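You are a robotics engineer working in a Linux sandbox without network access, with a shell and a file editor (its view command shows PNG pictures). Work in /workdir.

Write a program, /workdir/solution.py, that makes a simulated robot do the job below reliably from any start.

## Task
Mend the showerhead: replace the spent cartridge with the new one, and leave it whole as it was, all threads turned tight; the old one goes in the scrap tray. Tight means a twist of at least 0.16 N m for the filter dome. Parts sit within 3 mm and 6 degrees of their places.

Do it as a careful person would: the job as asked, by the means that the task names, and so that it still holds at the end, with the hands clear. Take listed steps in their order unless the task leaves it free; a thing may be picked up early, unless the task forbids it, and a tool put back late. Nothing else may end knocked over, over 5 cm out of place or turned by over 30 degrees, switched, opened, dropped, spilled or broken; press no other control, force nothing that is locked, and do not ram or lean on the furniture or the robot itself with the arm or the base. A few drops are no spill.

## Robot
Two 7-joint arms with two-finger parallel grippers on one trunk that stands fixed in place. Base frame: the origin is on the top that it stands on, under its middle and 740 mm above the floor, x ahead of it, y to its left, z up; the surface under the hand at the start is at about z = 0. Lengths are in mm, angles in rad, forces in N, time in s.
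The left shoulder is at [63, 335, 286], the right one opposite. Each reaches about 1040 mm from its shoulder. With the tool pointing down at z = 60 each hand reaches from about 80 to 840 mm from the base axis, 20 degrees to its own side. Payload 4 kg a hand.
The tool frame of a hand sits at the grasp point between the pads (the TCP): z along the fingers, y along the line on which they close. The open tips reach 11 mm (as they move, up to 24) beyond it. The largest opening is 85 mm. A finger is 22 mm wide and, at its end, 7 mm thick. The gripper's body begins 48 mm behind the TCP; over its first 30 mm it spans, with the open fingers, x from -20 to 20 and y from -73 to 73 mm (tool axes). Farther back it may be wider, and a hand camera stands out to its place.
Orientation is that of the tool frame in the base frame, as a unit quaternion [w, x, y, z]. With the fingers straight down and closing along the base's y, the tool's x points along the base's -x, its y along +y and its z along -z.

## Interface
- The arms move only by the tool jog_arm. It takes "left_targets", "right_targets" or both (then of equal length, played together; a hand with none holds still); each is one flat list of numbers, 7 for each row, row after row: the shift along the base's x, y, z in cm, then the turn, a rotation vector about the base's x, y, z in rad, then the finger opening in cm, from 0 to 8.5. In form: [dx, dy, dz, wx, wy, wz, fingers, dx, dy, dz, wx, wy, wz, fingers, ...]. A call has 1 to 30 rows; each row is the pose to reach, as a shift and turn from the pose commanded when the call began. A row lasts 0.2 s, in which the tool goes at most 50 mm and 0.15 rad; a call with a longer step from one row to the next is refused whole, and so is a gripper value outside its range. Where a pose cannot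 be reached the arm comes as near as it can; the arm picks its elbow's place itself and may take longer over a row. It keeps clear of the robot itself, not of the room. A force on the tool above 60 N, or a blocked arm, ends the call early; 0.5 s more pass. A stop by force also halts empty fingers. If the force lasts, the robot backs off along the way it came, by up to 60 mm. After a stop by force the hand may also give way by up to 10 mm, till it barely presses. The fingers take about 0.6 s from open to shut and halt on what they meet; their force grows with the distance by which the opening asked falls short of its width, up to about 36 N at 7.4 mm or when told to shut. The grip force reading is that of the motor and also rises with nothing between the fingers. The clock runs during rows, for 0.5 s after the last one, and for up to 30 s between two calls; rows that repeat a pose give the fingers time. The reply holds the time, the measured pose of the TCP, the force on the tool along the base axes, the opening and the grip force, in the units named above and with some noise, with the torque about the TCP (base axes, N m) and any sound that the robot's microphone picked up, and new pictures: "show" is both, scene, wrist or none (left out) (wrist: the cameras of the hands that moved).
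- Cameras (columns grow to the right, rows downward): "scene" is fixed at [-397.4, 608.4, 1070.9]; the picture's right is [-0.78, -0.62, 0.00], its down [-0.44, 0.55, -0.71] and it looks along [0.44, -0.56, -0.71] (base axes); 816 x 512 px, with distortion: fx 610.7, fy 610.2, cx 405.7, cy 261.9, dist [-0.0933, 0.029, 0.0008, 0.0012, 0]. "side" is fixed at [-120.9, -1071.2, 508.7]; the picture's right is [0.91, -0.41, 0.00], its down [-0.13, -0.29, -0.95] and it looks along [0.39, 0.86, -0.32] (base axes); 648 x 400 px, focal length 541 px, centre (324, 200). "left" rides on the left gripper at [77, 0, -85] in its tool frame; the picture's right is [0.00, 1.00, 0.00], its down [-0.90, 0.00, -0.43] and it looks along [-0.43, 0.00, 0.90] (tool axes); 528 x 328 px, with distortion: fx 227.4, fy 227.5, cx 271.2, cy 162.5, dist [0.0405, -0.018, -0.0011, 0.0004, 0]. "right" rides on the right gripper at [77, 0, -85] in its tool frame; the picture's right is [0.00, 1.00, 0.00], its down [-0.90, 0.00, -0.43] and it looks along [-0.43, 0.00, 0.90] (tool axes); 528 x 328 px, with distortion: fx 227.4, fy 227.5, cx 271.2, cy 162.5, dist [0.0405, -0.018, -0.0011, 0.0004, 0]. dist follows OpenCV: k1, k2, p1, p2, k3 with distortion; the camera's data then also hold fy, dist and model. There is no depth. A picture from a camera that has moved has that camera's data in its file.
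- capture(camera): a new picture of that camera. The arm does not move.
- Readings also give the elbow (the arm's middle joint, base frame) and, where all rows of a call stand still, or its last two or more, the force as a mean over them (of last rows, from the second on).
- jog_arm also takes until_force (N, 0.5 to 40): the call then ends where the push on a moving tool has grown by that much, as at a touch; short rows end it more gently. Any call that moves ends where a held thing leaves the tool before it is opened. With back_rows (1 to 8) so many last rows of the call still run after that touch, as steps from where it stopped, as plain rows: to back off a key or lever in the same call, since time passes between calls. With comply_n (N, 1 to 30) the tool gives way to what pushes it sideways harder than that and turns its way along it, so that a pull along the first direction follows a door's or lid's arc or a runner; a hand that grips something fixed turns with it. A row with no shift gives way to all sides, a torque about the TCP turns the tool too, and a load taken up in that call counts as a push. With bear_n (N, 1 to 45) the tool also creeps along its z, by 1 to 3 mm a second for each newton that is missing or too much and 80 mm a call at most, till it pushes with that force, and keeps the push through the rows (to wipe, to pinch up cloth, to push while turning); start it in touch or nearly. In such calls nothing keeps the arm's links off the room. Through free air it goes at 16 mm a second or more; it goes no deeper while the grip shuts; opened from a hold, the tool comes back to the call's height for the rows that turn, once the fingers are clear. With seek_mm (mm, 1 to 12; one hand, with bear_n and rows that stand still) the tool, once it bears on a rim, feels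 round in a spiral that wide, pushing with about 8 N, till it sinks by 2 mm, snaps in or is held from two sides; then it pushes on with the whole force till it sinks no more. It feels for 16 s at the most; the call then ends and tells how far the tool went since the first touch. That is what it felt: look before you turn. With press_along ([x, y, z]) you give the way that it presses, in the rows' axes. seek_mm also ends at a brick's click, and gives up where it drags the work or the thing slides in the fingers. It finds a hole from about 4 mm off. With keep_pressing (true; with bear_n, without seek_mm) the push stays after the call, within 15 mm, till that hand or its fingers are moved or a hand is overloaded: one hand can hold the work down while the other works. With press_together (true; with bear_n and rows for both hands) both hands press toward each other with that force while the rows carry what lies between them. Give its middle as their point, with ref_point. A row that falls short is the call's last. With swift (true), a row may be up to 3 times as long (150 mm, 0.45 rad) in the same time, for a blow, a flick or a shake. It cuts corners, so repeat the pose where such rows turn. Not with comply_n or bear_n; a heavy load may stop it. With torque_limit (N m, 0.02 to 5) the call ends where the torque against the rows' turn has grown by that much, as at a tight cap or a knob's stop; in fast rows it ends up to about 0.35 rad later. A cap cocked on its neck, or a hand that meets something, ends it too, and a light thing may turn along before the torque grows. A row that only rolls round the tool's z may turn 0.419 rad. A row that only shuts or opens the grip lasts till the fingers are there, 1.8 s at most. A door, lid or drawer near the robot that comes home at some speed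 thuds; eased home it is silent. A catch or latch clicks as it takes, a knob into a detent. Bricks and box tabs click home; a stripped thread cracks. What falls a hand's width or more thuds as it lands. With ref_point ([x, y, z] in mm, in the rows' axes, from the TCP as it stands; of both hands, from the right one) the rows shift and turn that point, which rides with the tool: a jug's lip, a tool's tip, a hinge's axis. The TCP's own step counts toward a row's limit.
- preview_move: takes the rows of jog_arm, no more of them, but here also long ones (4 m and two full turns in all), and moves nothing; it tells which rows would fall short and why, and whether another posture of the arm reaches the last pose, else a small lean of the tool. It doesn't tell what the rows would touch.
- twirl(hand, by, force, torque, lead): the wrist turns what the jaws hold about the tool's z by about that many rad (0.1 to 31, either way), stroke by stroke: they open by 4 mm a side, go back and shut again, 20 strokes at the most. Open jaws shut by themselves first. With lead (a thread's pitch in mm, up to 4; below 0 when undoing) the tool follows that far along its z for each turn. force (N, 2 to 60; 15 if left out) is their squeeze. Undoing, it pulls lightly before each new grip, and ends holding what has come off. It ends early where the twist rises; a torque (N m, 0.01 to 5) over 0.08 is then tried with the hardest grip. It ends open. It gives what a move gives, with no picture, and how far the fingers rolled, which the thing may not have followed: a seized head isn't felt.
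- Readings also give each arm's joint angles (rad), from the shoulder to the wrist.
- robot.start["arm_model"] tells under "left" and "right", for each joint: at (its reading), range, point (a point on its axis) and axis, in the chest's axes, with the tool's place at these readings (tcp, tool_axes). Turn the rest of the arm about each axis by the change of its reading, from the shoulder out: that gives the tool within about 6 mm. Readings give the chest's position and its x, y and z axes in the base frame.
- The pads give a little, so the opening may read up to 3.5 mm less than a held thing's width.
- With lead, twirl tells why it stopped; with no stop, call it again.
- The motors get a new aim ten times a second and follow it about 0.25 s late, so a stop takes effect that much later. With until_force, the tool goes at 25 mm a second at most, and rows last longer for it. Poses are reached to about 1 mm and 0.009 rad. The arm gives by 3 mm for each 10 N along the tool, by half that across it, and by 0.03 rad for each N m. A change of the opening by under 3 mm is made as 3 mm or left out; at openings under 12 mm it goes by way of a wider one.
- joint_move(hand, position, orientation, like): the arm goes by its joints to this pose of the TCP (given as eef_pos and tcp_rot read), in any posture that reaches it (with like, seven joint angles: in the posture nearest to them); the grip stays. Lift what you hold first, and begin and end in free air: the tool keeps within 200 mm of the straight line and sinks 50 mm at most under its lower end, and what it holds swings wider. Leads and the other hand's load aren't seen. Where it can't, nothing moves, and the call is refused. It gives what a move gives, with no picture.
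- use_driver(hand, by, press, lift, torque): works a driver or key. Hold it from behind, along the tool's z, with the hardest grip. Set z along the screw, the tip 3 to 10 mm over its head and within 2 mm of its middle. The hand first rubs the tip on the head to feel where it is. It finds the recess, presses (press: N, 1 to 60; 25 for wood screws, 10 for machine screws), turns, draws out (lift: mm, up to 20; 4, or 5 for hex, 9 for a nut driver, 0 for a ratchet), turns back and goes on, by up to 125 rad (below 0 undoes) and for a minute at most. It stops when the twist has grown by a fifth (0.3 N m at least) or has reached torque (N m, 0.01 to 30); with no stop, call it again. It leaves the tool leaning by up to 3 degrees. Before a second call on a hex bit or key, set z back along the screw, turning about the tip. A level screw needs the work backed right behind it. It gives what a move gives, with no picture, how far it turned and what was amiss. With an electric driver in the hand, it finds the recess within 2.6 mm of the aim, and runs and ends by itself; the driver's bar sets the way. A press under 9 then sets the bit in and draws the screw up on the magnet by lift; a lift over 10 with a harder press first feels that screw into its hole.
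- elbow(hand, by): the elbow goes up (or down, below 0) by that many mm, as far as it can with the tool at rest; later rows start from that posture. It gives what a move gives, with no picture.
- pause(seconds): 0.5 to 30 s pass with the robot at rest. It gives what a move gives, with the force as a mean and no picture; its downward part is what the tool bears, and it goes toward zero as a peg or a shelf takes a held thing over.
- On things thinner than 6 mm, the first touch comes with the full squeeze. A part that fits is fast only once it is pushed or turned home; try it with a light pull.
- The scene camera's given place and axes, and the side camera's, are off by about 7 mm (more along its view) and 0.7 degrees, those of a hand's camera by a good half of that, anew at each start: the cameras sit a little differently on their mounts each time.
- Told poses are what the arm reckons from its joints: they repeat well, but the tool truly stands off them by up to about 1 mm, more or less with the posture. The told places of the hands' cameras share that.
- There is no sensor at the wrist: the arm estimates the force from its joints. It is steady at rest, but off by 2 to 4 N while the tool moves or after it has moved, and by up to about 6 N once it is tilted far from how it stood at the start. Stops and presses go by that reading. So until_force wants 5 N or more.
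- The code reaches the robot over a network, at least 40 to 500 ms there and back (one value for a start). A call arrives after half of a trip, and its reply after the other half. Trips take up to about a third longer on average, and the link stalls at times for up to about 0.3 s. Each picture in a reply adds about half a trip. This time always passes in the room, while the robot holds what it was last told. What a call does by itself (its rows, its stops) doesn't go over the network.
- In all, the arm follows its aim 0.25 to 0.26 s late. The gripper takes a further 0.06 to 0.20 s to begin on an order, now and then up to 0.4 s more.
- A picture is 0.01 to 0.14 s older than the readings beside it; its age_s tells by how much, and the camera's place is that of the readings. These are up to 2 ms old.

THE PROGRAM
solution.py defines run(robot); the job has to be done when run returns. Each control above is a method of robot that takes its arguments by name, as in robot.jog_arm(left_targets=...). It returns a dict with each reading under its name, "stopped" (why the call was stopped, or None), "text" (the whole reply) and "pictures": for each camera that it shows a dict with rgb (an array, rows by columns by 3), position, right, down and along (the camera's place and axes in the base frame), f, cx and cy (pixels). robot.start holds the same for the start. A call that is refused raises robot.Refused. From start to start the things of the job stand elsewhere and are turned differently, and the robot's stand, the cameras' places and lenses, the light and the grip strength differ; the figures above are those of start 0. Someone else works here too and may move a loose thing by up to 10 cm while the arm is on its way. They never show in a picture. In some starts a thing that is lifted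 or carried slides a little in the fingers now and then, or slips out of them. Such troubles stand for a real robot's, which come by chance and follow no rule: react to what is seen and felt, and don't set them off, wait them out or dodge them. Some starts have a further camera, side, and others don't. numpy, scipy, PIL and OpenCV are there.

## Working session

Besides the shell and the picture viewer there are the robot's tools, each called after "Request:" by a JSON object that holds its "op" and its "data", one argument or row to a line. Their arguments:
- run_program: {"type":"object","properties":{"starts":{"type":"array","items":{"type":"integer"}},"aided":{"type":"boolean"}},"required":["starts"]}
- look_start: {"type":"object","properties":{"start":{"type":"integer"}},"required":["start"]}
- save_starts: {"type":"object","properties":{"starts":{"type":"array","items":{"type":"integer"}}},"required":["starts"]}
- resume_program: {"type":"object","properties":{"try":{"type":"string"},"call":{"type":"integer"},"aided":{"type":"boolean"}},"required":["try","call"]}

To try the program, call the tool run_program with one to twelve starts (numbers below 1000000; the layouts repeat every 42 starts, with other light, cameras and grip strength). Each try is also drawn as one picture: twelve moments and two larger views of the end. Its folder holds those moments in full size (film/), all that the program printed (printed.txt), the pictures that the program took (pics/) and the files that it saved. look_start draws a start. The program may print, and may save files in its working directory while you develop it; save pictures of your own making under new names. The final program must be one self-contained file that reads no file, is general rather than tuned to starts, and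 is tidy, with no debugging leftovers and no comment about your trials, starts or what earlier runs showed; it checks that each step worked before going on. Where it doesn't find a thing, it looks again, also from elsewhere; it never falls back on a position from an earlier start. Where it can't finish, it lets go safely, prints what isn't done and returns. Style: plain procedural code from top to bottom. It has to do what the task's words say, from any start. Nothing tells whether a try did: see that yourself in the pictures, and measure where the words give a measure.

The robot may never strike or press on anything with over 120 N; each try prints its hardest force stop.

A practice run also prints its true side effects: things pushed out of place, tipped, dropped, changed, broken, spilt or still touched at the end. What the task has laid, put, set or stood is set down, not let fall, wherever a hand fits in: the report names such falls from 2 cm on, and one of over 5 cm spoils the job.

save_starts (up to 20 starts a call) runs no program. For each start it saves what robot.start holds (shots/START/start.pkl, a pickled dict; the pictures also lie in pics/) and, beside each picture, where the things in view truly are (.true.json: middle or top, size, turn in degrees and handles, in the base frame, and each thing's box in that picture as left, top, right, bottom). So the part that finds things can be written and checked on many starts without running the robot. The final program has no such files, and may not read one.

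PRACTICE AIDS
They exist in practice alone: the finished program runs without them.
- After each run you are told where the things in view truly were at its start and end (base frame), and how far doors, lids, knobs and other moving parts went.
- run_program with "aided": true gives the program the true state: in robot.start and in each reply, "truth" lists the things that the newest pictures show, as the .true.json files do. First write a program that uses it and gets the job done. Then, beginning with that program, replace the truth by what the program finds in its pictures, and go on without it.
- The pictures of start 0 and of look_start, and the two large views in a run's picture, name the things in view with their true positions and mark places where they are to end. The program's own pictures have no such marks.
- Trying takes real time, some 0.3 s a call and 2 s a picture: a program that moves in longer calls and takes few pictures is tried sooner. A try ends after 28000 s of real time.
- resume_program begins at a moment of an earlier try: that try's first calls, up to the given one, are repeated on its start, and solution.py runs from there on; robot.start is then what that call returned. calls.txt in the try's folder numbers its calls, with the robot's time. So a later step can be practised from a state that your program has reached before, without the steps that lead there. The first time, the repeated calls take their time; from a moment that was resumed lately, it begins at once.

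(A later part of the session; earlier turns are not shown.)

```bash
cd /workdir && sed -n 1,420p src/core.py
```

```text
"""Mend the showerhead: swap its spent filter cartridge for the new one.

Lengths are in mm and angles in rad, in the robot's base frame.
A hand's "stance" is (x, y, z, heading, lean): where its TCP is, which way its camera
stands out, and how far its wrist leans that way. The jaws always close along a level line.
A thing's "place" is (x, y, z, heading, tilt): where its middle is, and which way and
how far its axis is tipped.
"""
from types import SimpleNamespace

import cv2
import numpy as np
from scipy import ndimage
from scipy.optimize import least_squares
from scipy.spatial.distance import cdist
from scipy.spatial.transform import Rotation

HANDS = ('left', 'right')
UP = np.array([0.0, 0.0, 1.0, 0.0, 0.0])
QUARTER = np.pi / 2
VIVID = ('blue', 'brown', 'red')
HEADINGS = np.arange(-np.pi, np.pi, np.pi / 12)

UPPER_ARM, FOREARM, WRIST = 421, 314, 309
PALM = 48                # the palm lies so far behind the TCP
WIDE = 85                # the largest opening
HIGH = 360               # a TCP height that clears everything on the table
TALL = 290               # the height assumed for anything unknown on the table
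MAST = [(0, 0, 0, 0, 54, 100), (-85, 0, 52, 0, 36, 112), (0, 0, -200, 0, 26, np.inf)]

THREAD_TURN = 15.8       # from the start of the dome's thread to its seat
THREAD_RISE = 5.0
THREAD_PITCH = 2.0
PRESS = 16               # N on the dome, so that the table holds the body against the twist
TIGHT = 0.3              # N m; well over what the job asks for
TRAY_FLOOR = 4

CELL = 5                 # the table is mapped in cells of this size
GROUND = np.stack(np.meshgrid(np.arange(-400.0, 800, CELL), np.arange(-950.0, 950, CELL),
                              [0.0], indexing='ij'), -1)[:, :, 0]


def circle(radius, z, count=24):
    angles = np.arange(count) * 2 * np.pi / count
    return np.c_[radius * np.cos(angles), radius * np.sin(angles), np.full(count, z)]


def drum(radius, low, high):
    return np.r_[circle(radius, low), circle(radius, high)]


def box(xs, ys, zs):
    return np.array([(x, y, z) for x in xs for y in ys for z in zs], float)


# Heights count from each thing's foot. "pieces" are convex and listed from below, each with
# whether it shows the thing's colour (upright chrome walls only mirror the table). "ring" is a
# crisp circle (radius, height), "seat" the foot's height in the showerhead, "entry" the height
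# at which the foot starts to engage, "pinch" where the pads take hold and "girth" the width there.
CARTRIDGE = dict(radius=20.5, height=66, seat=28, entry=62, pinch=44, girth=41, ring=(20.5, 56),
                 pieces=[(drum(20.5, 0, 56), 1), (drum(9, 56, 66), 1)])
THINGS = {
    'body': SimpleNamespace(colour='chrome', radius=55, height=62, pinch=45, girth=56, ring=(55, 9),
                            pieces=[(drum(55, 0, 9), 0), (circle(55, 9), 1), (drum(28, 30, 62), 0)]),
    'tray': SimpleNamespace(colour='red', radius=62, height=30, ring=None,
                            pieces=[(np.r_[box((-75, 75), (-55, 55), (30,)),
                                           box((-68, 68), (-48, 48), (0,))], 1)]),
    'new': SimpleNamespace(colour='white', **CARTRIDGE),
    'spent': SimpleNamespace(colour='brown', **CARTRIDGE),
    'cap': SimpleNamespace(colour='blue', radius=20.5, height=14, seat=84, entry=94, pinch=11, girth=41,
                           ring=(17.5, 14), pieces=[(drum(20.5, 0, 14), 1), (circle(18, 14), 0)]),
    'dome': SimpleNamespace(colour='chrome', radius=28, height=83, seat=52 + THREAD_RISE, entry=98,
                            pinch=26, girth=56, ring=(8.4, 83),
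                            pieces=[(drum(28, 0, 44), 0), (circle(27, 45), 1),
                                    (drum(14, 56, 83), 0), (circle(13, 83), 1)]),
}
# How a thing looks at a given tilt, where that is not as its pieces say. A lying thing's -x is up.
LOOKS = {
    ('dome', 0): [(circle(27, 45), 1), (drum(14, 56, 83), 0), (circle(13, 83), 1)],
    ('dome', QUARTER): [(circle(28, 0), 0), (drum(22, 44, 52), 0), (drum(13, 68, 83), 0), (drum(6, 52, 68), 1),
                        (drum(28, 0, 44)[drum(28, 0, 44)[:, 0] < -19], 1), (box((-10,), (-9, 9), (68, 83)), 1)],
    ('cap', QUARTER): [(drum(20.5, 0, 14), 1)],
    ('cap', np.pi): [(drum(20.5, 0, 14), 1), (circle(11, 0), 0)],
}

now = SimpleNamespace()  # the newest readings, and all that is known of the table


class Mishap(Exception):
    """A step went wrong and may be tried again."""


class Impasse(Exception):
    """The job cannot be finished."""


# ---------------------------------------------------------------- geometry

def tipped(heading, tilt):
    """Rotation matrices that tip z by `tilt` toward `heading`."""
    ch, sh, ct, st = np.cos(heading), np.sin(heading), np.cos(tilt), np.sin(tilt)
    return np.stack([np.stack([ch * ct, -sh, ch * st], -1),
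                     np.stack([sh * ct, ch, sh * st], -1),
                     np.stack([-st, 0 * st, ct], -1)], -2)


def attitude(stances):
    """The tool's axes, as columns, in each stance."""
    return tipped(stances[..., 3], stances[..., 4]) * [1, -1, -1]


def wrapped(angle):
    return (angle + np.pi) % (2 * np.pi) - np.pi


def apart(one, other):
    """The level distance between places or stances."""
    return np.linalg.norm(np.asarray(one)[..., :2] - np.asarray(other)[..., :2], axis=-1)


def subdivide(corners, step, turn):
    """Evenly spaced stances along a line through the given ones."""
    corners = np.array(corners, float)
    moves = np.diff(corners, axis=0)
    rows = np.maximum(np.linalg.norm(moves[:, :3], axis=1) / step, np.hypot(*moves[:, 3:].T) / turn)
    marks = np.r_[0, np.cumsum(rows + 1e-9)]
    along = np.linspace(0, marks[-1], int(np.ceil(marks[-1])) + 1)
    return np.column_stack([np.interp(along, marks, column) for column in corners.T])


def climb(score, start, steps):
    """Pattern search for the highest score; returns it and where it is."""
    best, value = start, score(start)
    for scale in (1, 0.5, 0.25, 0.125):
        for _ in range(12):
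            trials = [best + sign * scale * step for step in steps for sign in (1, -1)]
            values = [score(trial) for trial in trials]
            if max(values) <= value:
                break
            best, value = trials[np.argmax(values)], max(values)
    return value, best


def points_of(name, place, points):
    """Points given in a thing's own frame, in the base frame."""
    return (points - [0, 0, THINGS[name].height / 2]) @ tipped(place[3], place[4]).T + place[:3]


def half_height(name, tilt):
    thing = THINGS[name]
    return thing.height / 2 * abs(np.cos(tilt)) + thing.radius * abs(np.sin(tilt))


def resting(name, xy, floor=0, heading=0, tilt=0):
    return np.array([xy[0], xy[1], floor + half_height(name, tilt), heading, tilt], float)


def seated(name, body=None):
    """The place of a part in the showerhead."""
    return resting(name, now.places['body'] if body is None else body, THINGS[name].seat + now.proud.get(name, 0))


def place_of(name):
    return seated(name) if name in now.stack else now.places[name]


def top_of(name):
    """The height of a thing's top; for the body, with all that is stacked in it."""
    if name == 'body' and now.stack:
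        return top_of(now.stack[-1])
    place = place_of(name)
    return place[2] + half_height(name, place[4])


def in_tray(xy):
    tray = now.places['tray']
    local = (np.r_[xy[:2], 0] - tray[:3]) @ tipped(tray[3], 0.0)
    return abs(local[0]) < 70 and abs(local[1]) < 50


def is_held(name):
    return now.held is not None and now.held.name == name


def standing_about():
    """The loose things whose places are known."""
    return [name for name in now.places if name not in now.lost and name not in now.stack and not is_held(name)]


def accounted_for():
    """The loose things and the parts in the showerhead, as far as their places are known."""
    loose = standing_about()
    return loose + now.stack if 'body' in loose else loose


# ---------------------------------------------------------------- moving the arms

def act(control, **arguments):
    """Call one of the robot's controls, keep its readings and notice a part that got away."""
    try:
        now.reading = getattr(now.robot, control)(**arguments)
    except now.robot.Refused as refusal:
        raise Mishap(f'{control} was refused: {refusal}') from refusal
    held = now.held
    if held and ('left the tool' in (now.reading['stopped'] or '')
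                 or width(held.hand) < THINGS[held.name].girth - 5):
        now.places[held.name] = resting(held.name, held_place())
        now.lost.add(held.name)
        now.held = None
        raise Mishap(f'the {held.name} slipped out of the fingers')
    return now.reading['stopped']


def width(hand):
    return now.reading[hand + '_gripper_width']


def tool_pose(hand):
    w, x, y, z = now.reading[hand + '_tcp_rot']
    return np.array(now.reading[hand + '_eef_pos'], float), Rotation.from_quat([x, y, z, w]).as_matrix()


def other_than(hand):
    return HANDS[1 - HANDS.index(hand)]


def side(hand):
    return 1 if hand == 'left' else -1


def azimuth(hand, points):
    offset = np.asarray(points)[..., :2] - now.shoulder[hand][:2]
    return np.arctan2(offset[..., 1], offset[..., 0])


def stance_of(hand):
    """The measured stance, its heading counted so that the last joint's stop is never passed."""
    position, axes = tool_pose(hand)
    near = azimuth(hand, position - WRIST * axes[:, 2]) - side(hand) * now.reading[hand + '_joint angles'][6]
    heading = near + wrapped(np.arctan2(axes[0, 1], -axes[1, 1]) - near)
    return np.r_[position, heading, np.arctan2(-axes[2, 0], -axes[2, 2])]


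def held_place():
    """Where the middle of the held part is."""
    position, axes = tool_pose(now.held.hand)
    return position + axes @ now.held.middle


def rows_to(hand, stances):
    position, axes = tool_pose(hand)
    turns = Rotation.from_matrix(attitude(stances) @ axes.T).as_rotvec()
    rows = np.c_[(stances[:, :3] - position) / 10, turns, np.full(len(stances), now.opening[hand] / 10)]
    return {hand + '_targets': rows.ravel().tolist()}


def stand_still(hand, rows, **options):
    return act('jog_arm', **{hand + '_targets': [0, 0, 0, 0, 0, 0, now.opening[hand] / 10] * rows}, **options)


def set_fingers(hand, opening):
    now.opening[hand] = float(min(opening, WIDE))
    stand_still(hand, 3)


def glide(hand, corners, step=35, touch=None):
    """Move through the given stances. With `touch` (N), tell whether a touch ended the move."""
    path = subdivide([stance_of(hand), *corners], step, 0.13)[1:]
    for first in range(0, len(path), 20):
        part = path[first:first + 20]
        stopped = act('jog_arm', **rows_to(hand, part), **({'until_force': touch} if touch else {}))
        if stopped and touch:
            return True
        miss = np.abs(stance_of(hand) - part[-1])
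        if stopped or miss[:3].max() > 8 or miss[3:].max() > 0.1:
            raise Mishap(f'the {hand} arm fell short: {stopped or "out of reach"}')
    return False


def posture(hand, stances):
    """Elbow-up joint angles for each stance, and how strained they are (inf: out of reach)."""
    axes = attitude(stances)
    wrist = stances[:, :3] - WRIST * axes[:, :, 2] - now.shoulder[hand]
    span, bearing = np.linalg.norm(wrist, axis=1), np.arctan2(wrist[:, 1], wrist[:, 0])
    elbow = np.arccos(np.clip((span ** 2 - UPPER_ARM ** 2 - FOREARM ** 2) / (2 * UPPER_ARM * FOREARM), -1, 1))
    pitch = np.arccos(wrist[:, 2] / span) - np.arctan2(FOREARM * np.sin(elbow), UPPER_ARM + FOREARM * np.cos(elbow))
    local = tipped(bearing, pitch + elbow).transpose(0, 2, 1) @ axes
    swivel = np.arctan2(local[:, 1, 2], local[:, 0, 2])
    bend = np.arccos(np.clip(local[:, 2, 2], -1, 1))
    roll = np.arctan2(-local[:, 2, 1], local[:, 2, 0])
    sign = side(hand)
    joints = np.c_[-sign * bearing, pitch, 0 * span, elbow, sign * swivel, bend, sign * roll]
    fits = ((span > 238) & (span < 730) & (pitch > -0.3) & (bend > 0.12) & (bend < 2.0)
            & (abs(swivel) < 2.0) & (abs(roll) < 2.7) & (abs(bearing) < 2.3))
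    strain = ((roll / 2.5) ** 2 + (swivel / 1.2) ** 2 + 3 * stances[:, 4] ** 2
              + 2 * np.exp((238 - span) / 30) + 2 * np.exp((span - 730) / 40))
    return joints, np.where(fits, strain, np.inf)


def straighten(hand, stance):
    """Go by the joints to a stance close by, with the elbow up over the arm's line. Tells whether it went."""
    x, y, z, w = Rotation.from_matrix(attitude(stance)).as_quat().tolist()
    try:
        return not act('joint_move', hand=hand, position=stance[:3].tolist(), orientation=[w, x, y, z],
                       like=posture(hand, stance[None])[0][0].tolist())
    except Mishap:
        return False


# ---------------------------------------------------------------- seeing

def ramp(values, low, high):
    return np.clip((values - low) / (high - low), 0, 1)


def tones(rgb):
    """Red against blue, green against both, and lightness, all as logarithms."""
    red, green, blue = np.log(cv2.GaussianBlur(rgb.astype(np.float32), (0, 0), 0.7) + 8).transpose(2, 0, 1)
    return np.dstack([red - blue, green - (red + blue) / 2, (red + green + blue) / 3])


def table_tone(pictures):
    """The table is the bluest large surface that a camera sees."""
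    pixels = np.concatenate([tones(picture['rgb'])[:190].reshape(-1, 3) for picture in pictures])
    pixels = pixels[pixels[:, 2] > np.median(pixels[:, 2]) - 0.5]
    return np.median(pixels[abs(pixels[:, 0] - np.percentile(pixels[:, 0], 12)) < 0.07], axis=0)


def camera_of(picture, mount):
    """A picture's camera, shifted and turned by the error of its mount."""
    axes = np.array([picture['right'], picture['down'], picture['along']]).T
    return SimpleNamespace(
        position=picture['position'] + axes @ mount[:3], axes=axes @ Rotation.from_rotvec(mount[3:]).as_matrix(),
        matrix=np.array([[picture['f'], 0, picture['cx']], [0, picture.get('fy', picture['f']), picture['cy']],
                         [0, 0, 1]]),
        dist=np.array(picture.get('dist', [0] * 5), float))


def project(camera, points):
    local = (points - camera.position) @ camera.axes
    x, y = np.moveaxis(local[..., :2] / np.maximum(local[..., 2:], 1), -1, 0)
    k1, k2, p1, p2, k3 = camera.dist
    r2 = np.minimum(x * x + y * y, 3)
    radial = 1 + r2 * (k1 + r2 * (k2 + r2 * k3)) + 2 * (p1 * np.clip(y, -2, 2) + p2 * np.clip(x, -2, 2))
    bent = np.stack([x * radial + p2 * r2, y * radial + p1 * r2], -1)
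    return bent * camera.matrix.diagonal()[:2] + camera.matrix[:2, 2]


def back_project(camera, pixels, z):
    """Where the rays through some pixels come down to the height z."""
    flat = cv2.undistortPoints(pixels.reshape(-1, 1, 2).astype(float), camera.matrix, camera.dist)[:, 0]
    rays = np.c_[flat, np.ones(len(flat))] @ camera.axes.T
    return (camera.position + rays * ((z - camera.position[2]) / rays[:, 2:]))[:, :2]


def sample(image, pixels):
    return ndimage.map_coordinates(image.astype(np.float32), [pixels[..., 1], pixels[..., 0]], order=1)


def fill(canvas, pixels, value):
    """Paint the convex hull of some pixels."""
    corners = np.round(np.clip(pixels, -3000, 3000) * 16).astype(np.int32)
    cv2.fillConvexPoly(canvas, cv2.convexHull(corners), value, cv2.LINE_8, 4)


def disc(radius):
    return cv2.getStructuringElement(cv2.MORPH_ELLIPSE, (2 * radius + 1,) * 2)


def fingertip(opening):
    """How far the tips reach beyond the TCP."""
    return min(11 + (WIDE - opening) / 4, 24)


def snapshot(hand):
    picture = now.robot.capture(camera=hand)['pictures'][hand]
    return SimpleNamespace(hand=hand, picture=picture, tool=tool_pose(hand), opening=width(hand))


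def robot_blocks():
    """Convex blocks round the mast and the arms' bases."""
    blocks = [drum(54, 0, 40), drum(46, 40, 80), box((-110, 0), (-30, 30), (75, 112)), box((0, 80), (-30, 30), (75, 112))]
    blocks += [drum(22, z, z + 40) - [0.33 * (z - 80), 0, 0] for z in range(100, 400, 40)]
    return blocks + [drum(48 if z < 200 else 85, z, z + 40) + shoulder * [1, 1, 0]
                     for shoulder in now.shoulder.values() for z in range(0, 360, 40)]


def develop(view):
    """Add a snapshot's camera, its colour classes and the pixels that the robot leaves clear."""
    view.camera = camera_of(view.picture, now.mount[view.hand])
    position, axes = view.tool
    half, tip = view.opening / 2, fingertip(view.opening) - 3
    blocks = [block * [1, sign, 1] for sign in (1, -1)
              for block in (box((-11, 11), (half, half + 10), (tip - 38, tip)),
                            box((-19, 19), (half + 3, 72), (-62, tip - 36)))]
    blocks.append(box((-20, 20), (-40, 40), (-62, -PALM)))
    hidden = np.zeros(view.picture['rgb'].shape[:2], np.uint8)
    for block in blocks + ([now.held.rims] if now.held and now.held.hand == view.hand else []):
        fill(hidden, project(view.camera, position + block @ axes.T), 1)
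    for block in robot_blocks():
        if ((block - view.camera.position) @ view.camera.axes[:, 2]).min() > 15:
            fill(hidden, project(view.camera, block), 1)
    view.clear = cv2.dilate(hidden, disc(4)) == 0

    tone = tones(view.picture['rgb']) - now.tone[view.hand]
    alike = view.clear & (abs(tone[..., 0]) < 0.07) & (abs(tone[..., 1]) < 0.035) & (tone[..., 2] > -0.7)
    drift = np.median(tone[alike], axis=0) if alike.sum() > 3000 else np.zeros(3)
    warm, green, light = (tone - drift).transpose(2, 0, 1)
    neutral, vivid = ramp(warm, 0.06, 0.18) * ramp(-warm, -0.75, -0.55), ramp(warm, 0.6, 0.85)
    view.colour = {'chrome': np.maximum(neutral, ramp(-light, 0.6, 0.9) * (1 - vivid) * ramp(warm, -0.2, -0.1)),
                   'white': cv2.morphologyEx(neutral * ramp(light, -0.7, -0.45), cv2.MORPH_CLOSE, disc(3)),
                   'blue': ramp(-warm, 0.2, 0.45),
                   'red': vivid * ramp(-green, 0.14, 0.24),
                   'brown': vivid * ramp(green, -0.14, -0.06)}
    view.table = view.clear & (abs(warm) < 0.11) & (green > -0.04) & (light > -0.8)
    view.beyond = view.clear & (warm > 0.7)
    view.darkness = -light
    rgb = view.picture['rgb'].astype(np.float32) + 8
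    view.warmth = rgb[..., 0] - np.exp(now.tone[view.hand][0] + drift[0]) * rgb[..., 2]
    return view
```

```bash
cd /workdir && sed -n 420,900p src/core.py
```

```text
    return view


def covered_by(view, names):
    """The pixels that these things, and what is stacked in the body, may take up."""
    canvas = np.zeros(view.clear.shape, np.uint8)
    for name in names:
        for piece, _ in THINGS[name].pieces:
            fill(canvas, project(view.camera, points_of(name, place_of(name), piece)), 1)
    return cv2.dilate(canvas, disc(2)) > 0


def agreement(view, name, place, usable, caution):
    """How much more of its colour shows within a thing's outline than around it; -1 if out of sight.

    With `caution`, the share of the outline that cannot be seen counts against it.
    """
    thing = THINGS[name]
    if apart(place, view.camera.position) > 2.2 * (view.camera.position[2] - place[2]):
        return -1
    outlines = [(project(view.camera, points_of(name, place, piece)), shows)
                for piece, shows in LOOKS.get((name, place[4]), thing.pieces)]
    if name == 'body':
        outlines += [(project(view.camera, points_of(part, seated(part, place), piece)), 0)
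                     for part in now.stack for piece, _ in THINGS[part].pieces]
    pixels = np.concatenate([outline for outline, _ in outlines])
    band = max(2, int(6 * view.camera.matrix[0, 0] / np.linalg.norm(place[:3] - view.camera.position)))
    low, high = pixels.min(0) - band, pixels.max(0) + band + 1
    (left, top), (right, bottom) = np.clip([low, high], 0, usable.shape[::-1]).astype(int)
    in_frame = (right - left) * (bottom - top) / np.prod(high - low)
    if in_frame < 0.6:
        return -1
    inside, whole = np.zeros((2, bottom - top, right - left), np.uint8)
    for outline, shows in outlines:
        fill(inside, outline - (left, top), shows)
        fill(whole, outline - (left, top), 1)
    usable, colour = usable[top:bottom, left:right], view.colour[thing.colour][top:bottom, left:right]
    wider = cv2.dilate(whole, disc(band))
    within, around = usable & (inside > 0), usable & (wider > whole)
    if within.sum() < max(0.5 * inside.sum(), 12) or around.sum() < 12:
        return -1
    unseen = 1 - in_frame * usable[wider > 0].mean()
    return max(float(colour[within].mean() - colour[around].mean() - caution * unseen), -0.9)


def likely_spots(view, name, usable):
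    """A few spots on the table where a patch of a thing's colour and size shows."""
    thing = THINGS[name]
    height = {'body': 9, 'dome': 40}.get(name, thing.height / 2)
    pixels = project(view.camera, GROUND + [0, 0, height])
    colour = sample(view.colour[thing.colour] * usable, pixels)
    reach = round(thing.radius / CELL)
    core, wide = (cv2.filter2D(colour, -1, disc(r) / disc(r).sum()) for r in (reach, 2 * reach))
    response = (core - wide) * now.top
    peaks = np.argwhere((response == ndimage.maximum_filter(response, reach + 2)) & (response > 0.15))
    return [GROUND[tuple(peak)] for peak in sorted(peaks, key=lambda peak: -response[tuple(peak)])[:5]]


def ways_to_rest(name, xy):
    if name == 'body':
        return [resting(name, xy)]
    if name == 'tray':
        return [resting(name, xy, heading=heading) for heading in HEADINGS[:12]]
    floor = TRAY_FLOOR if 'tray' in now.places and in_tray(xy) else 0
    return ([resting(name, xy, floor, 0, tilt) for tilt in ((0, np.pi) if name == 'cap' else (0,))]
            + [resting(name, xy + offset, floor, np.arctan2(offset[1], offset[0]), QUARTER)
               for offset in circle(20 if name == 'dome' else 3, 0, 12)])


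def ring_edge(view, name, place, reach):
    """Pixels on an upright thing's crisp circle, sought within `reach` of where it should be."""
    radius, z = THINGS[name].ring
    offsets = np.arange(-reach, reach + 0.1, 0.25)
    spokes = np.stack([points_of(name, place, circle(radius + offset, z, 72)) for offset in offsets], 1)
    pixels = project(view.camera, spokes)
    profile = sample(view.darkness if name == 'dome' else view.warmth, pixels)
    fall = -ndimage.gaussian_filter(profile, (0.7, 3), (0, 1), mode=('wrap', 'nearest'))
    spoke, steepest = np.arange(72), fall.argmax(1)
    edge, strength = pixels[spoke, steepest], fall[spoke, steepest]
    return edge[(steepest > 0) & (steepest < len(offsets) - 1) & (sample(view.clear, edge) > 0.99)
                & (strength > max(0.3 * np.percentile(strength, 75), 1e-3))]


def ring_misses(camera, name, place, edge):
    radius, z = THINGS[name].ring
    return apart(back_project(camera, edge, place[2] - THINGS[name].height / 2 + z), place) - radius


def pinpoint(view, name, place):
    """An upright thing's place, fitted to its crisp circle; None if the circle isn't there."""
    for reach in (5, 2):
        edge = ring_edge(view, name, place, reach)
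        if len(edge) < 24:
            return None
        fit = least_squares(lambda xy: ring_misses(view.camera, name, np.r_[xy, place[2:]], edge),
                            place[:2], loss='cauchy', f_scale=0.6)
        place = np.r_[fit.x, place[2:]]
    return place if (abs(fit.fun) < 1.0).sum() >= 24 else None


def doubt(name, place, views):
    """How much it speaks against a find that it lies off the mapped table or where none was before."""
    refuted = any(other == name and apart(place, spot) < 20 for other, spot in now.refuted)
    return (1.0 * (not on_map(now.top, place)) + 0.3 * refuted
            + 0.3 * (views == 1 and on_map(now.to_unknown, place) < 8))


def recognise(views, name, thorough):
    """Look for a thing in some views: (agreement, place), the agreement -1 if its place is out of sight."""
    others = [other for other in accounted_for()
              if other not in (name, 'tray') and not (name == 'body' and other in now.stack)]
    colour = THINGS[name].colour
    usable = [view.clear & ~(covered_by(view, others) & (view.colour[colour] < 0.5 if colour in VIVID else True))
              for view in views]

    def score(place, caution=0):
        values = np.array([agreement(view, name, place, mask, caution) for view, mask in zip(views, usable)])
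        values = values[values > -1]
        if not len(values):
            return -1
        return values.mean() + 0.04 * (len(values) - 1) - 0.08 * (place[4] > 0)

    def fitted(place):
        turnable = name == 'tray' or place[4] == QUARTER
        return climb(score, place, np.diag([6, 6, 0, 0.25, 0])[[0, 1, 3] if turnable else [0, 1]])

    fits = []
    if name in standing_about():
        if score(now.places[name]) == -1:
            return -1, None
        value, place = fitted(now.places[name])
        fits.append((value + 0.1, place))
    if thorough or not fits or fits[0][0] < 0.6:
        guesses = [place for view, mask in zip(views, usable)
                   for spot in likely_spots(view, name, mask) for place in ways_to_rest(name, spot)]
        guesses.sort(key=lambda place: -score(place, 1))
        for tilt, count in ((0, 3 * len(views)), (QUARTER, 4), (np.pi, 2)):
            for _, place in map(fitted, [guess for guess in guesses if guess[4] == tilt][:count]):
                value = score(place, 1.0 / len(views)) - doubt(name, place, len(views)) - 0.2 * (not thorough)
                fits.append((max(value, 0), place))
    return max(fits, key=lambda fit: fit[0], default=(0, None))


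def chart(view):
    """Add the table top and the open floor that a view shows to the map."""
    pixels = project(view.camera, GROUND)
    near = apart(GROUND, view.camera.position) < 2 * view.camera.position[2]
    known = view.clear & covered_by(view, accounted_for())
    now.table |= near & (sample(view.table, pixels) > 0.9)
    now.open |= near & (sample(view.table | view.beyond | known, pixels) > 0.9)

    robot = np.min([apart(GROUND, spot) for spot in [(0, 0), *now.shoulder.values()]], axis=0) < 85
    patches, _ = ndimage.label(ndimage.binary_opening(now.open | robot, disc(1)))
    free = ndimage.binary_closing(patches == np.bincount(patches[patches > 0]).argmax(), disc(4))
    room = np.zeros(free.shape, np.uint8)
    fill(room, np.argwhere(free | now.visited)[:, ::-1], 1)
    now.to_unknown = ndimage.distance_transform_edt(free) * CELL - 8
    now.to_wall = ndimage.distance_transform_edt(room) * CELL - 8
    table = ndimage.binary_opening(now.table, disc(1))
    now.top = ndimage.distance_transform_edt(ndimage.distance_transform_edt(~table) * CELL < 80) * CELL > 75
    now.to_edge = ndimage.distance_transform_edt(now.top & free) * CELL


def on_map(field, points):
    cells = np.round((points[..., :2] - GROUND[0, 0, :2]) / CELL).astype(int)
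    return field[tuple(np.moveaxis(np.clip(cells, 0, np.array(field.shape) - 1), -1, 0))]


def observe(hand, wanted=None):
    """Take a picture and bring the places of the things in it up to date; `view.seen` names them."""
    view = develop(snapshot(hand))
    view.seen = set()
    for name in list(now.places):
        if name in now.stack or is_held(name):
            continue
        value, place = recognise([view], name, name == wanted)
        if value >= 0.5:
            close = np.linalg.norm(place[:3] - view.camera.position) < 330
            exact = pinpoint(view, name, place) if close and place[4] == 0 and THINGS[name].ring else None
            now.places[name] = place if exact is None else exact
            now.lost.discard(name)
            view.seen.add(name)
        elif value > -1 and name == wanted and name not in now.lost:
            now.refuted.append((name, now.places[name]))
            now.lost.add(name)
    chart(view)
    return view


def pad_mount(views):
    """The shift of a hand's camera on its mount, from the edges of its own dark pads."""
    light = np.max([tones(view.picture['rgb'])[..., 2] for view in views], axis=0)
    light = np.minimum(light, np.median(light[:190]) - 0.3)
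    position, axes = views[0].tool
    half = views[0].opening / 2
    ends, backs = box(np.arange(-8, 9, 2), (-half, half), (7.5,)), box((-11,), (-half, half), np.arange(-22, 5, 3))
    edges = np.r_[ends, backs]
    outward = np.r_[np.tile([0, 0, 1.5], (len(ends), 1)), np.tile([-1.2, 0, 0], (len(backs), 1))]
    points = position + np.stack([edges + outward, edges - outward]) @ axes.T
    camera = camera_of(views[0].picture, np.zeros(6))
    shift = np.zeros(3)
    for step, count in ((1, 14), (0.2, 7)):
        shifts = shift + box(*[step * np.arange(-count, count + 1)] * 3)
        outside, inside = sample(light, project(camera, points[:, None] - (shifts @ camera.axes.T)[:, None]))
        shift = shifts[(outside - inside).mean(1).argmax()]
    return np.r_[shift, 0, 0, 0]


def fit_mount(views, rings):
    """Refine a camera's mount from views of the showerhead's circles. Tells whether they agree."""
    hand, first = views[0].hand, views[0]
    start = now.mount[hand]
    pads = first.tool[0] + box((-11,), (-42.5, 42.5), (-20, 7.5)) @ first.tool[1].T
    pad_pixels = project(camera_of(first.picture, start), pads)
    guess = np.r_[start, now.places['body'][:2]]

    def misses(values):
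        cameras = [camera_of(view.picture, values[:6]) for view in views]
        parts = [ring_misses(cameras[index], name, resting(name, values[6:], floor), edge) / 0.6
                 for index, name, floor, edge in edges]
        return np.concatenate([*parts, (project(cameras[0], pads) - pad_pixels).ravel(), values[3:6] / 0.007])

    for reach in (6, 3, 2):
        for view in views:
            view.camera = camera_of(view.picture, guess[:6])
        edges = [(index, name, floor, ring_edge(view, name, resting(name, guess[6:], floor), reach))
                 for index, view in enumerate(views) for name, floor in rings]
        if min(len(edge) for *_, edge in edges) < 20:
            return False
        fit = least_squares(misses, guess, loss='soft_l1', x_scale=[1, 1, 1, 0.004, 0.004, 0.004, 1, 1])
        guess = fit.x
    if np.median(abs(fit.fun)) > 0.9:
        return False
    now.mount[hand], now.places['body'][:2] = guess[:6], guess[6:]
    return True


# ---------------------------------------------------------------- planning

def hand_shape(opening, held=None):
    """Upright drums (x, y, z, radius, depth) round the hand and what it holds, in the tool's frame."""
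    half, tip = opening / 2, fingertip(opening)
    finger = np.array([(6, half + 3, tip - 5, 5), (-6, half + 3, tip - 5, 5), (0, half + 8, tip - 28, 12),
                       (0, 0.55 * half + 30, -45, 20), (0, 0.3 * half + 38, -78, 20), (58, 28, -152, 22)])
    balls = np.r_[finger, finger * [1, -1, 1, 1],
                  [(0, 0, -90, 40), (0, 0, -135, 40), (0, 0, -185, 42), (0, 0, -245, 44), (0, 0, -WRIST, 55),
                   (82, 0, -97, 22), (55, 0, -110, 12), (-45, 0, -92, 20), (-45, 0, -115, 20)]]
    shape = np.c_[balls, balls[:, 3]]
    if held:
        shape = np.r_[shape, np.c_[held.rims[::2], np.tile([3, held.leeway], (len(held.rims[::2]), 1))]]
    return shape


def arm_balls(hand, stances, opening):
    """Balls (x, y, z, radius) round the hand and then the forearm, for each stance."""
    shape, joints = hand_shape(opening), posture(hand, stances)[0]
    centres = shape[:, :3] @ attitude(stances).transpose(0, 2, 1) + stances[:, None, :3]
    wrist = stances[:, :3] - WRIST * attitude(stances)[:, :, 2]
    elbow = now.shoulder[hand] + UPPER_ARM * tipped(-side(hand) * joints[:, 0], joints[:, 1])[:, :, 2]
    forearm = wrist[:, None] + (elbow - wrist)[:, None] * np.linspace(0.2, 1, 5)[:, None]
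    radii = np.tile(np.r_[shape[:, 3], [50] * 5], (len(stances), 1))
    return np.dstack([np.concatenate([centres, forearm], 1), radii])


def between_arms(balls, others):
    """The least gap between each of one arm's sets of balls and each of the other's."""
    flat, flat_others = balls.reshape(-1, 4), others.reshape(-1, 4)
    spans = cdist(flat[:, :3], flat_others[:, :3]) - flat[:, 3:] - flat_others[:, 3]
    return spans.reshape(*balls.shape[:2], *others.shape[:2]).min((1, 3))


def obstacles(ignore=()):
    """What stands on the table, as level capsules (x0, y0, x1, y1, radius, top)."""
    capsules = MAST + [(*shoulder[:2], *shoulder[:2], 52, np.inf) for shoulder in now.shoulder.values()]
    for name in set(standing_about()) - set(ignore):
        place, thing = now.places[name], THINGS[name]
        if name == 'tray':
            corners = points_of(name, place, box((-71, 71), (-51, 51), (0,))[[0, 1, 3, 2, 0]])[:, :2]
            capsules += [(*one, *other, 4, thing.height) for one, other in zip(corners, corners[1:])]
        elif name == 'body':
            capsules += [(*place[:2], *place[:2], radius, z) for radius, z in ((55, 14), (44, 30), (28, top_of(name)))]
        else:
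            inset = min(thing.radius, thing.height) / 2
            ends = points_of(name, place, box((0,), (0,), (inset, thing.height - inset)))[:, :2]
            capsules.append((*ends[0], *ends[1], thing.radius, top_of(name)))
    return np.array(capsules)


def gaps(points, capsules):
    """The level distance from each point to each capsule."""
    offset, along = points[..., None, :2] - capsules[:, :2], capsules[:, 2:4] - capsules[:, :2]
    share = np.clip((offset * along).sum(-1) / np.maximum((along ** 2).sum(-1), 1e-9), 0, 1)
    return np.linalg.norm(offset - share[..., None] * along, axis=-1) - capsules[:, 4]


def least_height(stances, shape, margin, ignore=()):
    """The lowest z at which the hand is clear, for the other values of each stance."""
    centres = shape[:, :3] @ attitude(stances).transpose(0, 2, 1) + stances[:, None, :3] * [1, 1, 0]
    reach, capsules = shape[:, 3] + margin, obstacles(ignore)
    below = np.where(gaps(centres, capsules) < reach[:, None], capsules[:, 5], 0).max(-1)
    below = np.where(on_map(now.to_unknown, centres) < reach, np.maximum(below, TALL), below)
    below = np.where(on_map(now.to_wall, centres) < reach, np.inf, below)
    return (below + shape[:, 4] - centres[..., 2]).max(-1)


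def route(hand, goal, other_at=None):
    """A clear path from where the hand is to a stance, low if it carries a part; None if there is none."""
    start = stance_of(hand)
    held = now.held if now.held and now.held.hand == hand else None
    shape = hand_shape(max(width(hand), now.opening[hand]), held)
    other = other_than(hand)
    beside = arm_balls(other, (stance_of(other) if other_at is None else other_at)[None], width(other))
    detours = [np.zeros(3)] + [offset for radius in (70, 150, 250) for offset in circle(radius, 0, 8)]
    best, least = None, np.inf
    for detour in detours:
        via = (start + goal) / 2 + np.r_[detour, 0, 0]
        for corners in ([start, via, goal], [start, np.r_[via[:3], start[3:]], np.r_[via[:3], goal[3:]], goal]):
            path = subdivide(corners, 10, 0.1)
            floor = least_height(path, shape, 18)
            narrow = floor > np.maximum(path[:, 2], TALL - 90)
            floor = np.where(narrow, least_height(path, shape, 4), floor) + 6
            way = np.r_[0, np.cumsum(np.maximum(apart(path[1:], path[:-1]), 60 * abs(np.diff(path[:, 3]))))]
            if held:
                path[:, 2] = min(start[2], goal[2])
            else:
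                floor = np.maximum(floor, np.minimum(170, np.minimum(start[2] + way, goal[2] + way[-1] - way)))
            if floor.max() > HIGH + 40:
                continue
            slopes = floor - 1.5 * np.maximum(abs(way[:, None] - way) - 10, 0)
            path[:, 2] = np.maximum(path[:, 2], slopes.max(1))
            joints, strain = posture(hand, path[1:])
            if np.isinf(strain[2:]).any() or abs(np.diff(joints, axis=0)).max(initial=0) > 0.7:
                continue
            if between_arms(arm_balls(hand, path[::2], width(hand)), beside).min() < 0:
                continue
            cost = way[-1] + 30 * narrow.sum() + (3 if held else 1) * path[:, 2].max()
            if cost < least:
                best, least = np.r_[path, [goal]], cost
            if not detour.any() and not narrow.any() and path[:, 2].max() < max(start[2], goal[2], 170) + 15:
                return best
    return best


def travel(hand, goal):
    path = route(hand, goal)
    if path is None:
        raise Mishap(f'there is no clear way for the {hand} hand')
    glide(hand, path)


def previews_well(paths):
    """Whether the hands can follow their paths, one after the other, without meeting a stop or the robot."""
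    targets = {}
    for turn, (hand, path) in enumerate(paths.items()):
        rows = subdivide([stance_of(hand), *path], 10, 0.05)
        progress = np.clip(np.linspace(0, len(paths), 31)[1:] - turn, 0, 1)
        targets.update(rows_to(hand, rows[np.round(progress * (len(rows) - 1)).astype(int)]))
    try:
        return 'fall short' not in now.robot.preview_move(**targets)['text']
    except now.robot.Refused:
        return False


def park(hand):
    """Fold an arm away, high up and as far out to its own side as the room allows."""
    for angle in side(hand) * np.radians(np.arange(100, -61, -20)):
        stance = np.r_[now.shoulder[hand][:2] + 290 * np.array([np.cos(angle), np.sin(angle)]), HIGH, angle, 0]
        if least_height(stance[None], hand_shape(WIDE), 30)[0] < HIGH:
            path = route(hand, stance)
            if path is not None and previews_well({hand: path}):
                glide(hand, path, step=45)
                if abs(now.reading[hand + '_joint angles'][2]) > 0.6:
                    straighten(hand, stance)
                now.parked.add(hand)
                return
    raise Mishap(f'there is no room to park the {hand} arm')


def make_way_for(hand):
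    if other_than(hand) not in now.parked:
        park(other_than(hand))
    now.parked.discard(hand)


def aimed(hand, points, headings, lean, offset):
    """Stances that put a point of the tool's frame on any of `points`, with any of the headings."""
    stances = np.array([(*point[:3], heading, lean) for point in points for heading in headings], float)
    axes = attitude(stances)
    stances[:, :3] -= axes @ offset
    bearing = azimuth(hand, stances[:, :3] - WRIST * axes[:, :, 2])
    stances[:, 3] = bearing + wrapped(stances[:, 3] - bearing)
    return stances


def repeats(hand, stances):
    """A cost for stances that have been tried before, so that a second try differs from the first."""
    return sum(3 * (abs(stances - old) < [8, 8, 8, 0.4, 0.1]).all(1) for owner, old in now.tried if owner == hand)


def ranked(hand, stances, rise, shape, ignore=(), costs=0):
    """Those stances that are clear, and within reach up to `rise` above, best first, with their costs."""
    costs = costs + np.maximum(posture(hand, stances)[1], posture(hand, stances + rise * UP)[1])
    stances, costs = stances[np.isfinite(costs)], costs[np.isfinite(costs)]
    if len(stances):
        for margin, penalty in ((4, np.inf), (12, 2), (25, 1)):
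            costs = costs + np.where(least_height(stances, shape, margin, ignore) > stances[:, 2], penalty, 0)
        costs = costs + 0.15 * abs(stances[:, 3] - stance_of(hand)[3]) + repeats(hand, stances)
    return [(costs[index], stances[index]) for index in np.argsort(costs) if np.isfinite(costs[index])]


def first_workable(hand, choices, rise, braced=False):
    """The first of the ranked stances that the hand can come down to from `rise` above."""
    tried = []
    for _, stance in choices:
        if len(tried) < 12 and all(apart(stance, old) > 30 or abs(stance[3] - old[3]) > 0.4 for old in tried):
            tried.append(stance)
            make_way_for(hand)
            path = route(hand, stance + rise * UP)
            if path is not None and previews_well({hand: [*path, stance]}):
                if not braced or way_to_brace(hand, [*path, stance]):
                    return stance
    return None


def backed_off(stances, distance):
    """Stances drawn back along the tool's own axis."""
    return stances - distance * np.concatenate([attitude(stances)[..., 2], 0 * stances[..., 3:]], -1)


def braces(hand, pulls):
    """Leaning stances in which a hand grips the body's collar, and the cost of each one
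    beside each of the stances from which the other hand could pull the cartridge."""
    collar = np.r_[now.places['body'][:2], THINGS['body'].pinch - 2]
    stances = np.concatenate([aimed(hand, [collar], HEADINGS, lean, np.array([0, 0, 8]))
                              for lean in (-1.2, -0.9, 0.8, 0.95)])
    pulling = [arm_balls(other_than(hand), pulls + rise * UP, 41) for rise in (0, 60)]
    costs = np.zeros((len(stances), len(pulls)))
    for back in (0, 35, 70):
        way = backed_off(stances, back)
        balls = arm_balls(hand, way, 76)
        low = balls[..., 2] - balls[..., 3] < TALL
        room = np.where(low, on_map(now.to_unknown, balls), on_map(now.to_wall, balls)) - balls[..., 3]
        own = posture(hand, way)[1] + np.where(room.min(1) < 4, np.inf, 0) + repeats(hand, stances)
        for margin, penalty in ((4, np.inf), (15, 2)):
            own += np.where(least_height(way, hand_shape(76), margin, ['body']) + 3 > way[:, 2], penalty, 0)
        gap = np.min([between_arms(balls, others) for others in pulling], axis=0)
        costs = np.maximum(costs, own[:, None] + np.where(gap < 5, np.inf, 3 * ramp(-gap, -30, -5)))
    return stances, costs


def way_to_brace(hand, lead):
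    """The other hand's path to a hold on the body, once this hand has followed its own path to the cartridge."""
    helper = other_than(hand)
    stances, costs = braces(helper, lead[-1][None])
    for index in np.argsort(costs[:, 0])[:min(np.isfinite(costs).sum(), 6)]:
        path = route(helper, backed_off(stances[index], 70), lead[-1])
        if path is not None and previews_well({hand: lead, helper: [*path, stances[index]]}):
            return [*path, stances[index]]
    return None


def with_brace(hand, takes):
    """Those of a hand's ranked grasps that leave the other hand room to hold the body, ranked anew."""
    if not takes:
        return []
    extras = braces(other_than(hand), np.array([stance for _, stance in takes]))[1].min(0)
    return sorted([(cost + extra, stance) for (cost, stance), extra in zip(takes, extras) if np.isfinite(extra)],
                  key=lambda take: take[0])


def hold_for(name, place, stance):
    """How a part at `place` sits in a hand that closes on it in `stance`."""
    thing, axes = THINGS[name], attitude(stance)
    rims = points_of(name, place, drum(thing.radius, 0, thing.height))
    return SimpleNamespace(name=name, lean=stance[4], tilt=place[4], leeway=0,
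                           middle=(place[:3] - stance[:3]) @ axes, rims=(rims - stance[:3]) @ axes)


def grasps(hand, name, headings, lean):
    """Ranked stances for taking a thing where it is, and how far above them the hand looks first."""
    thing, place = THINGS[name], place_of(name)
```

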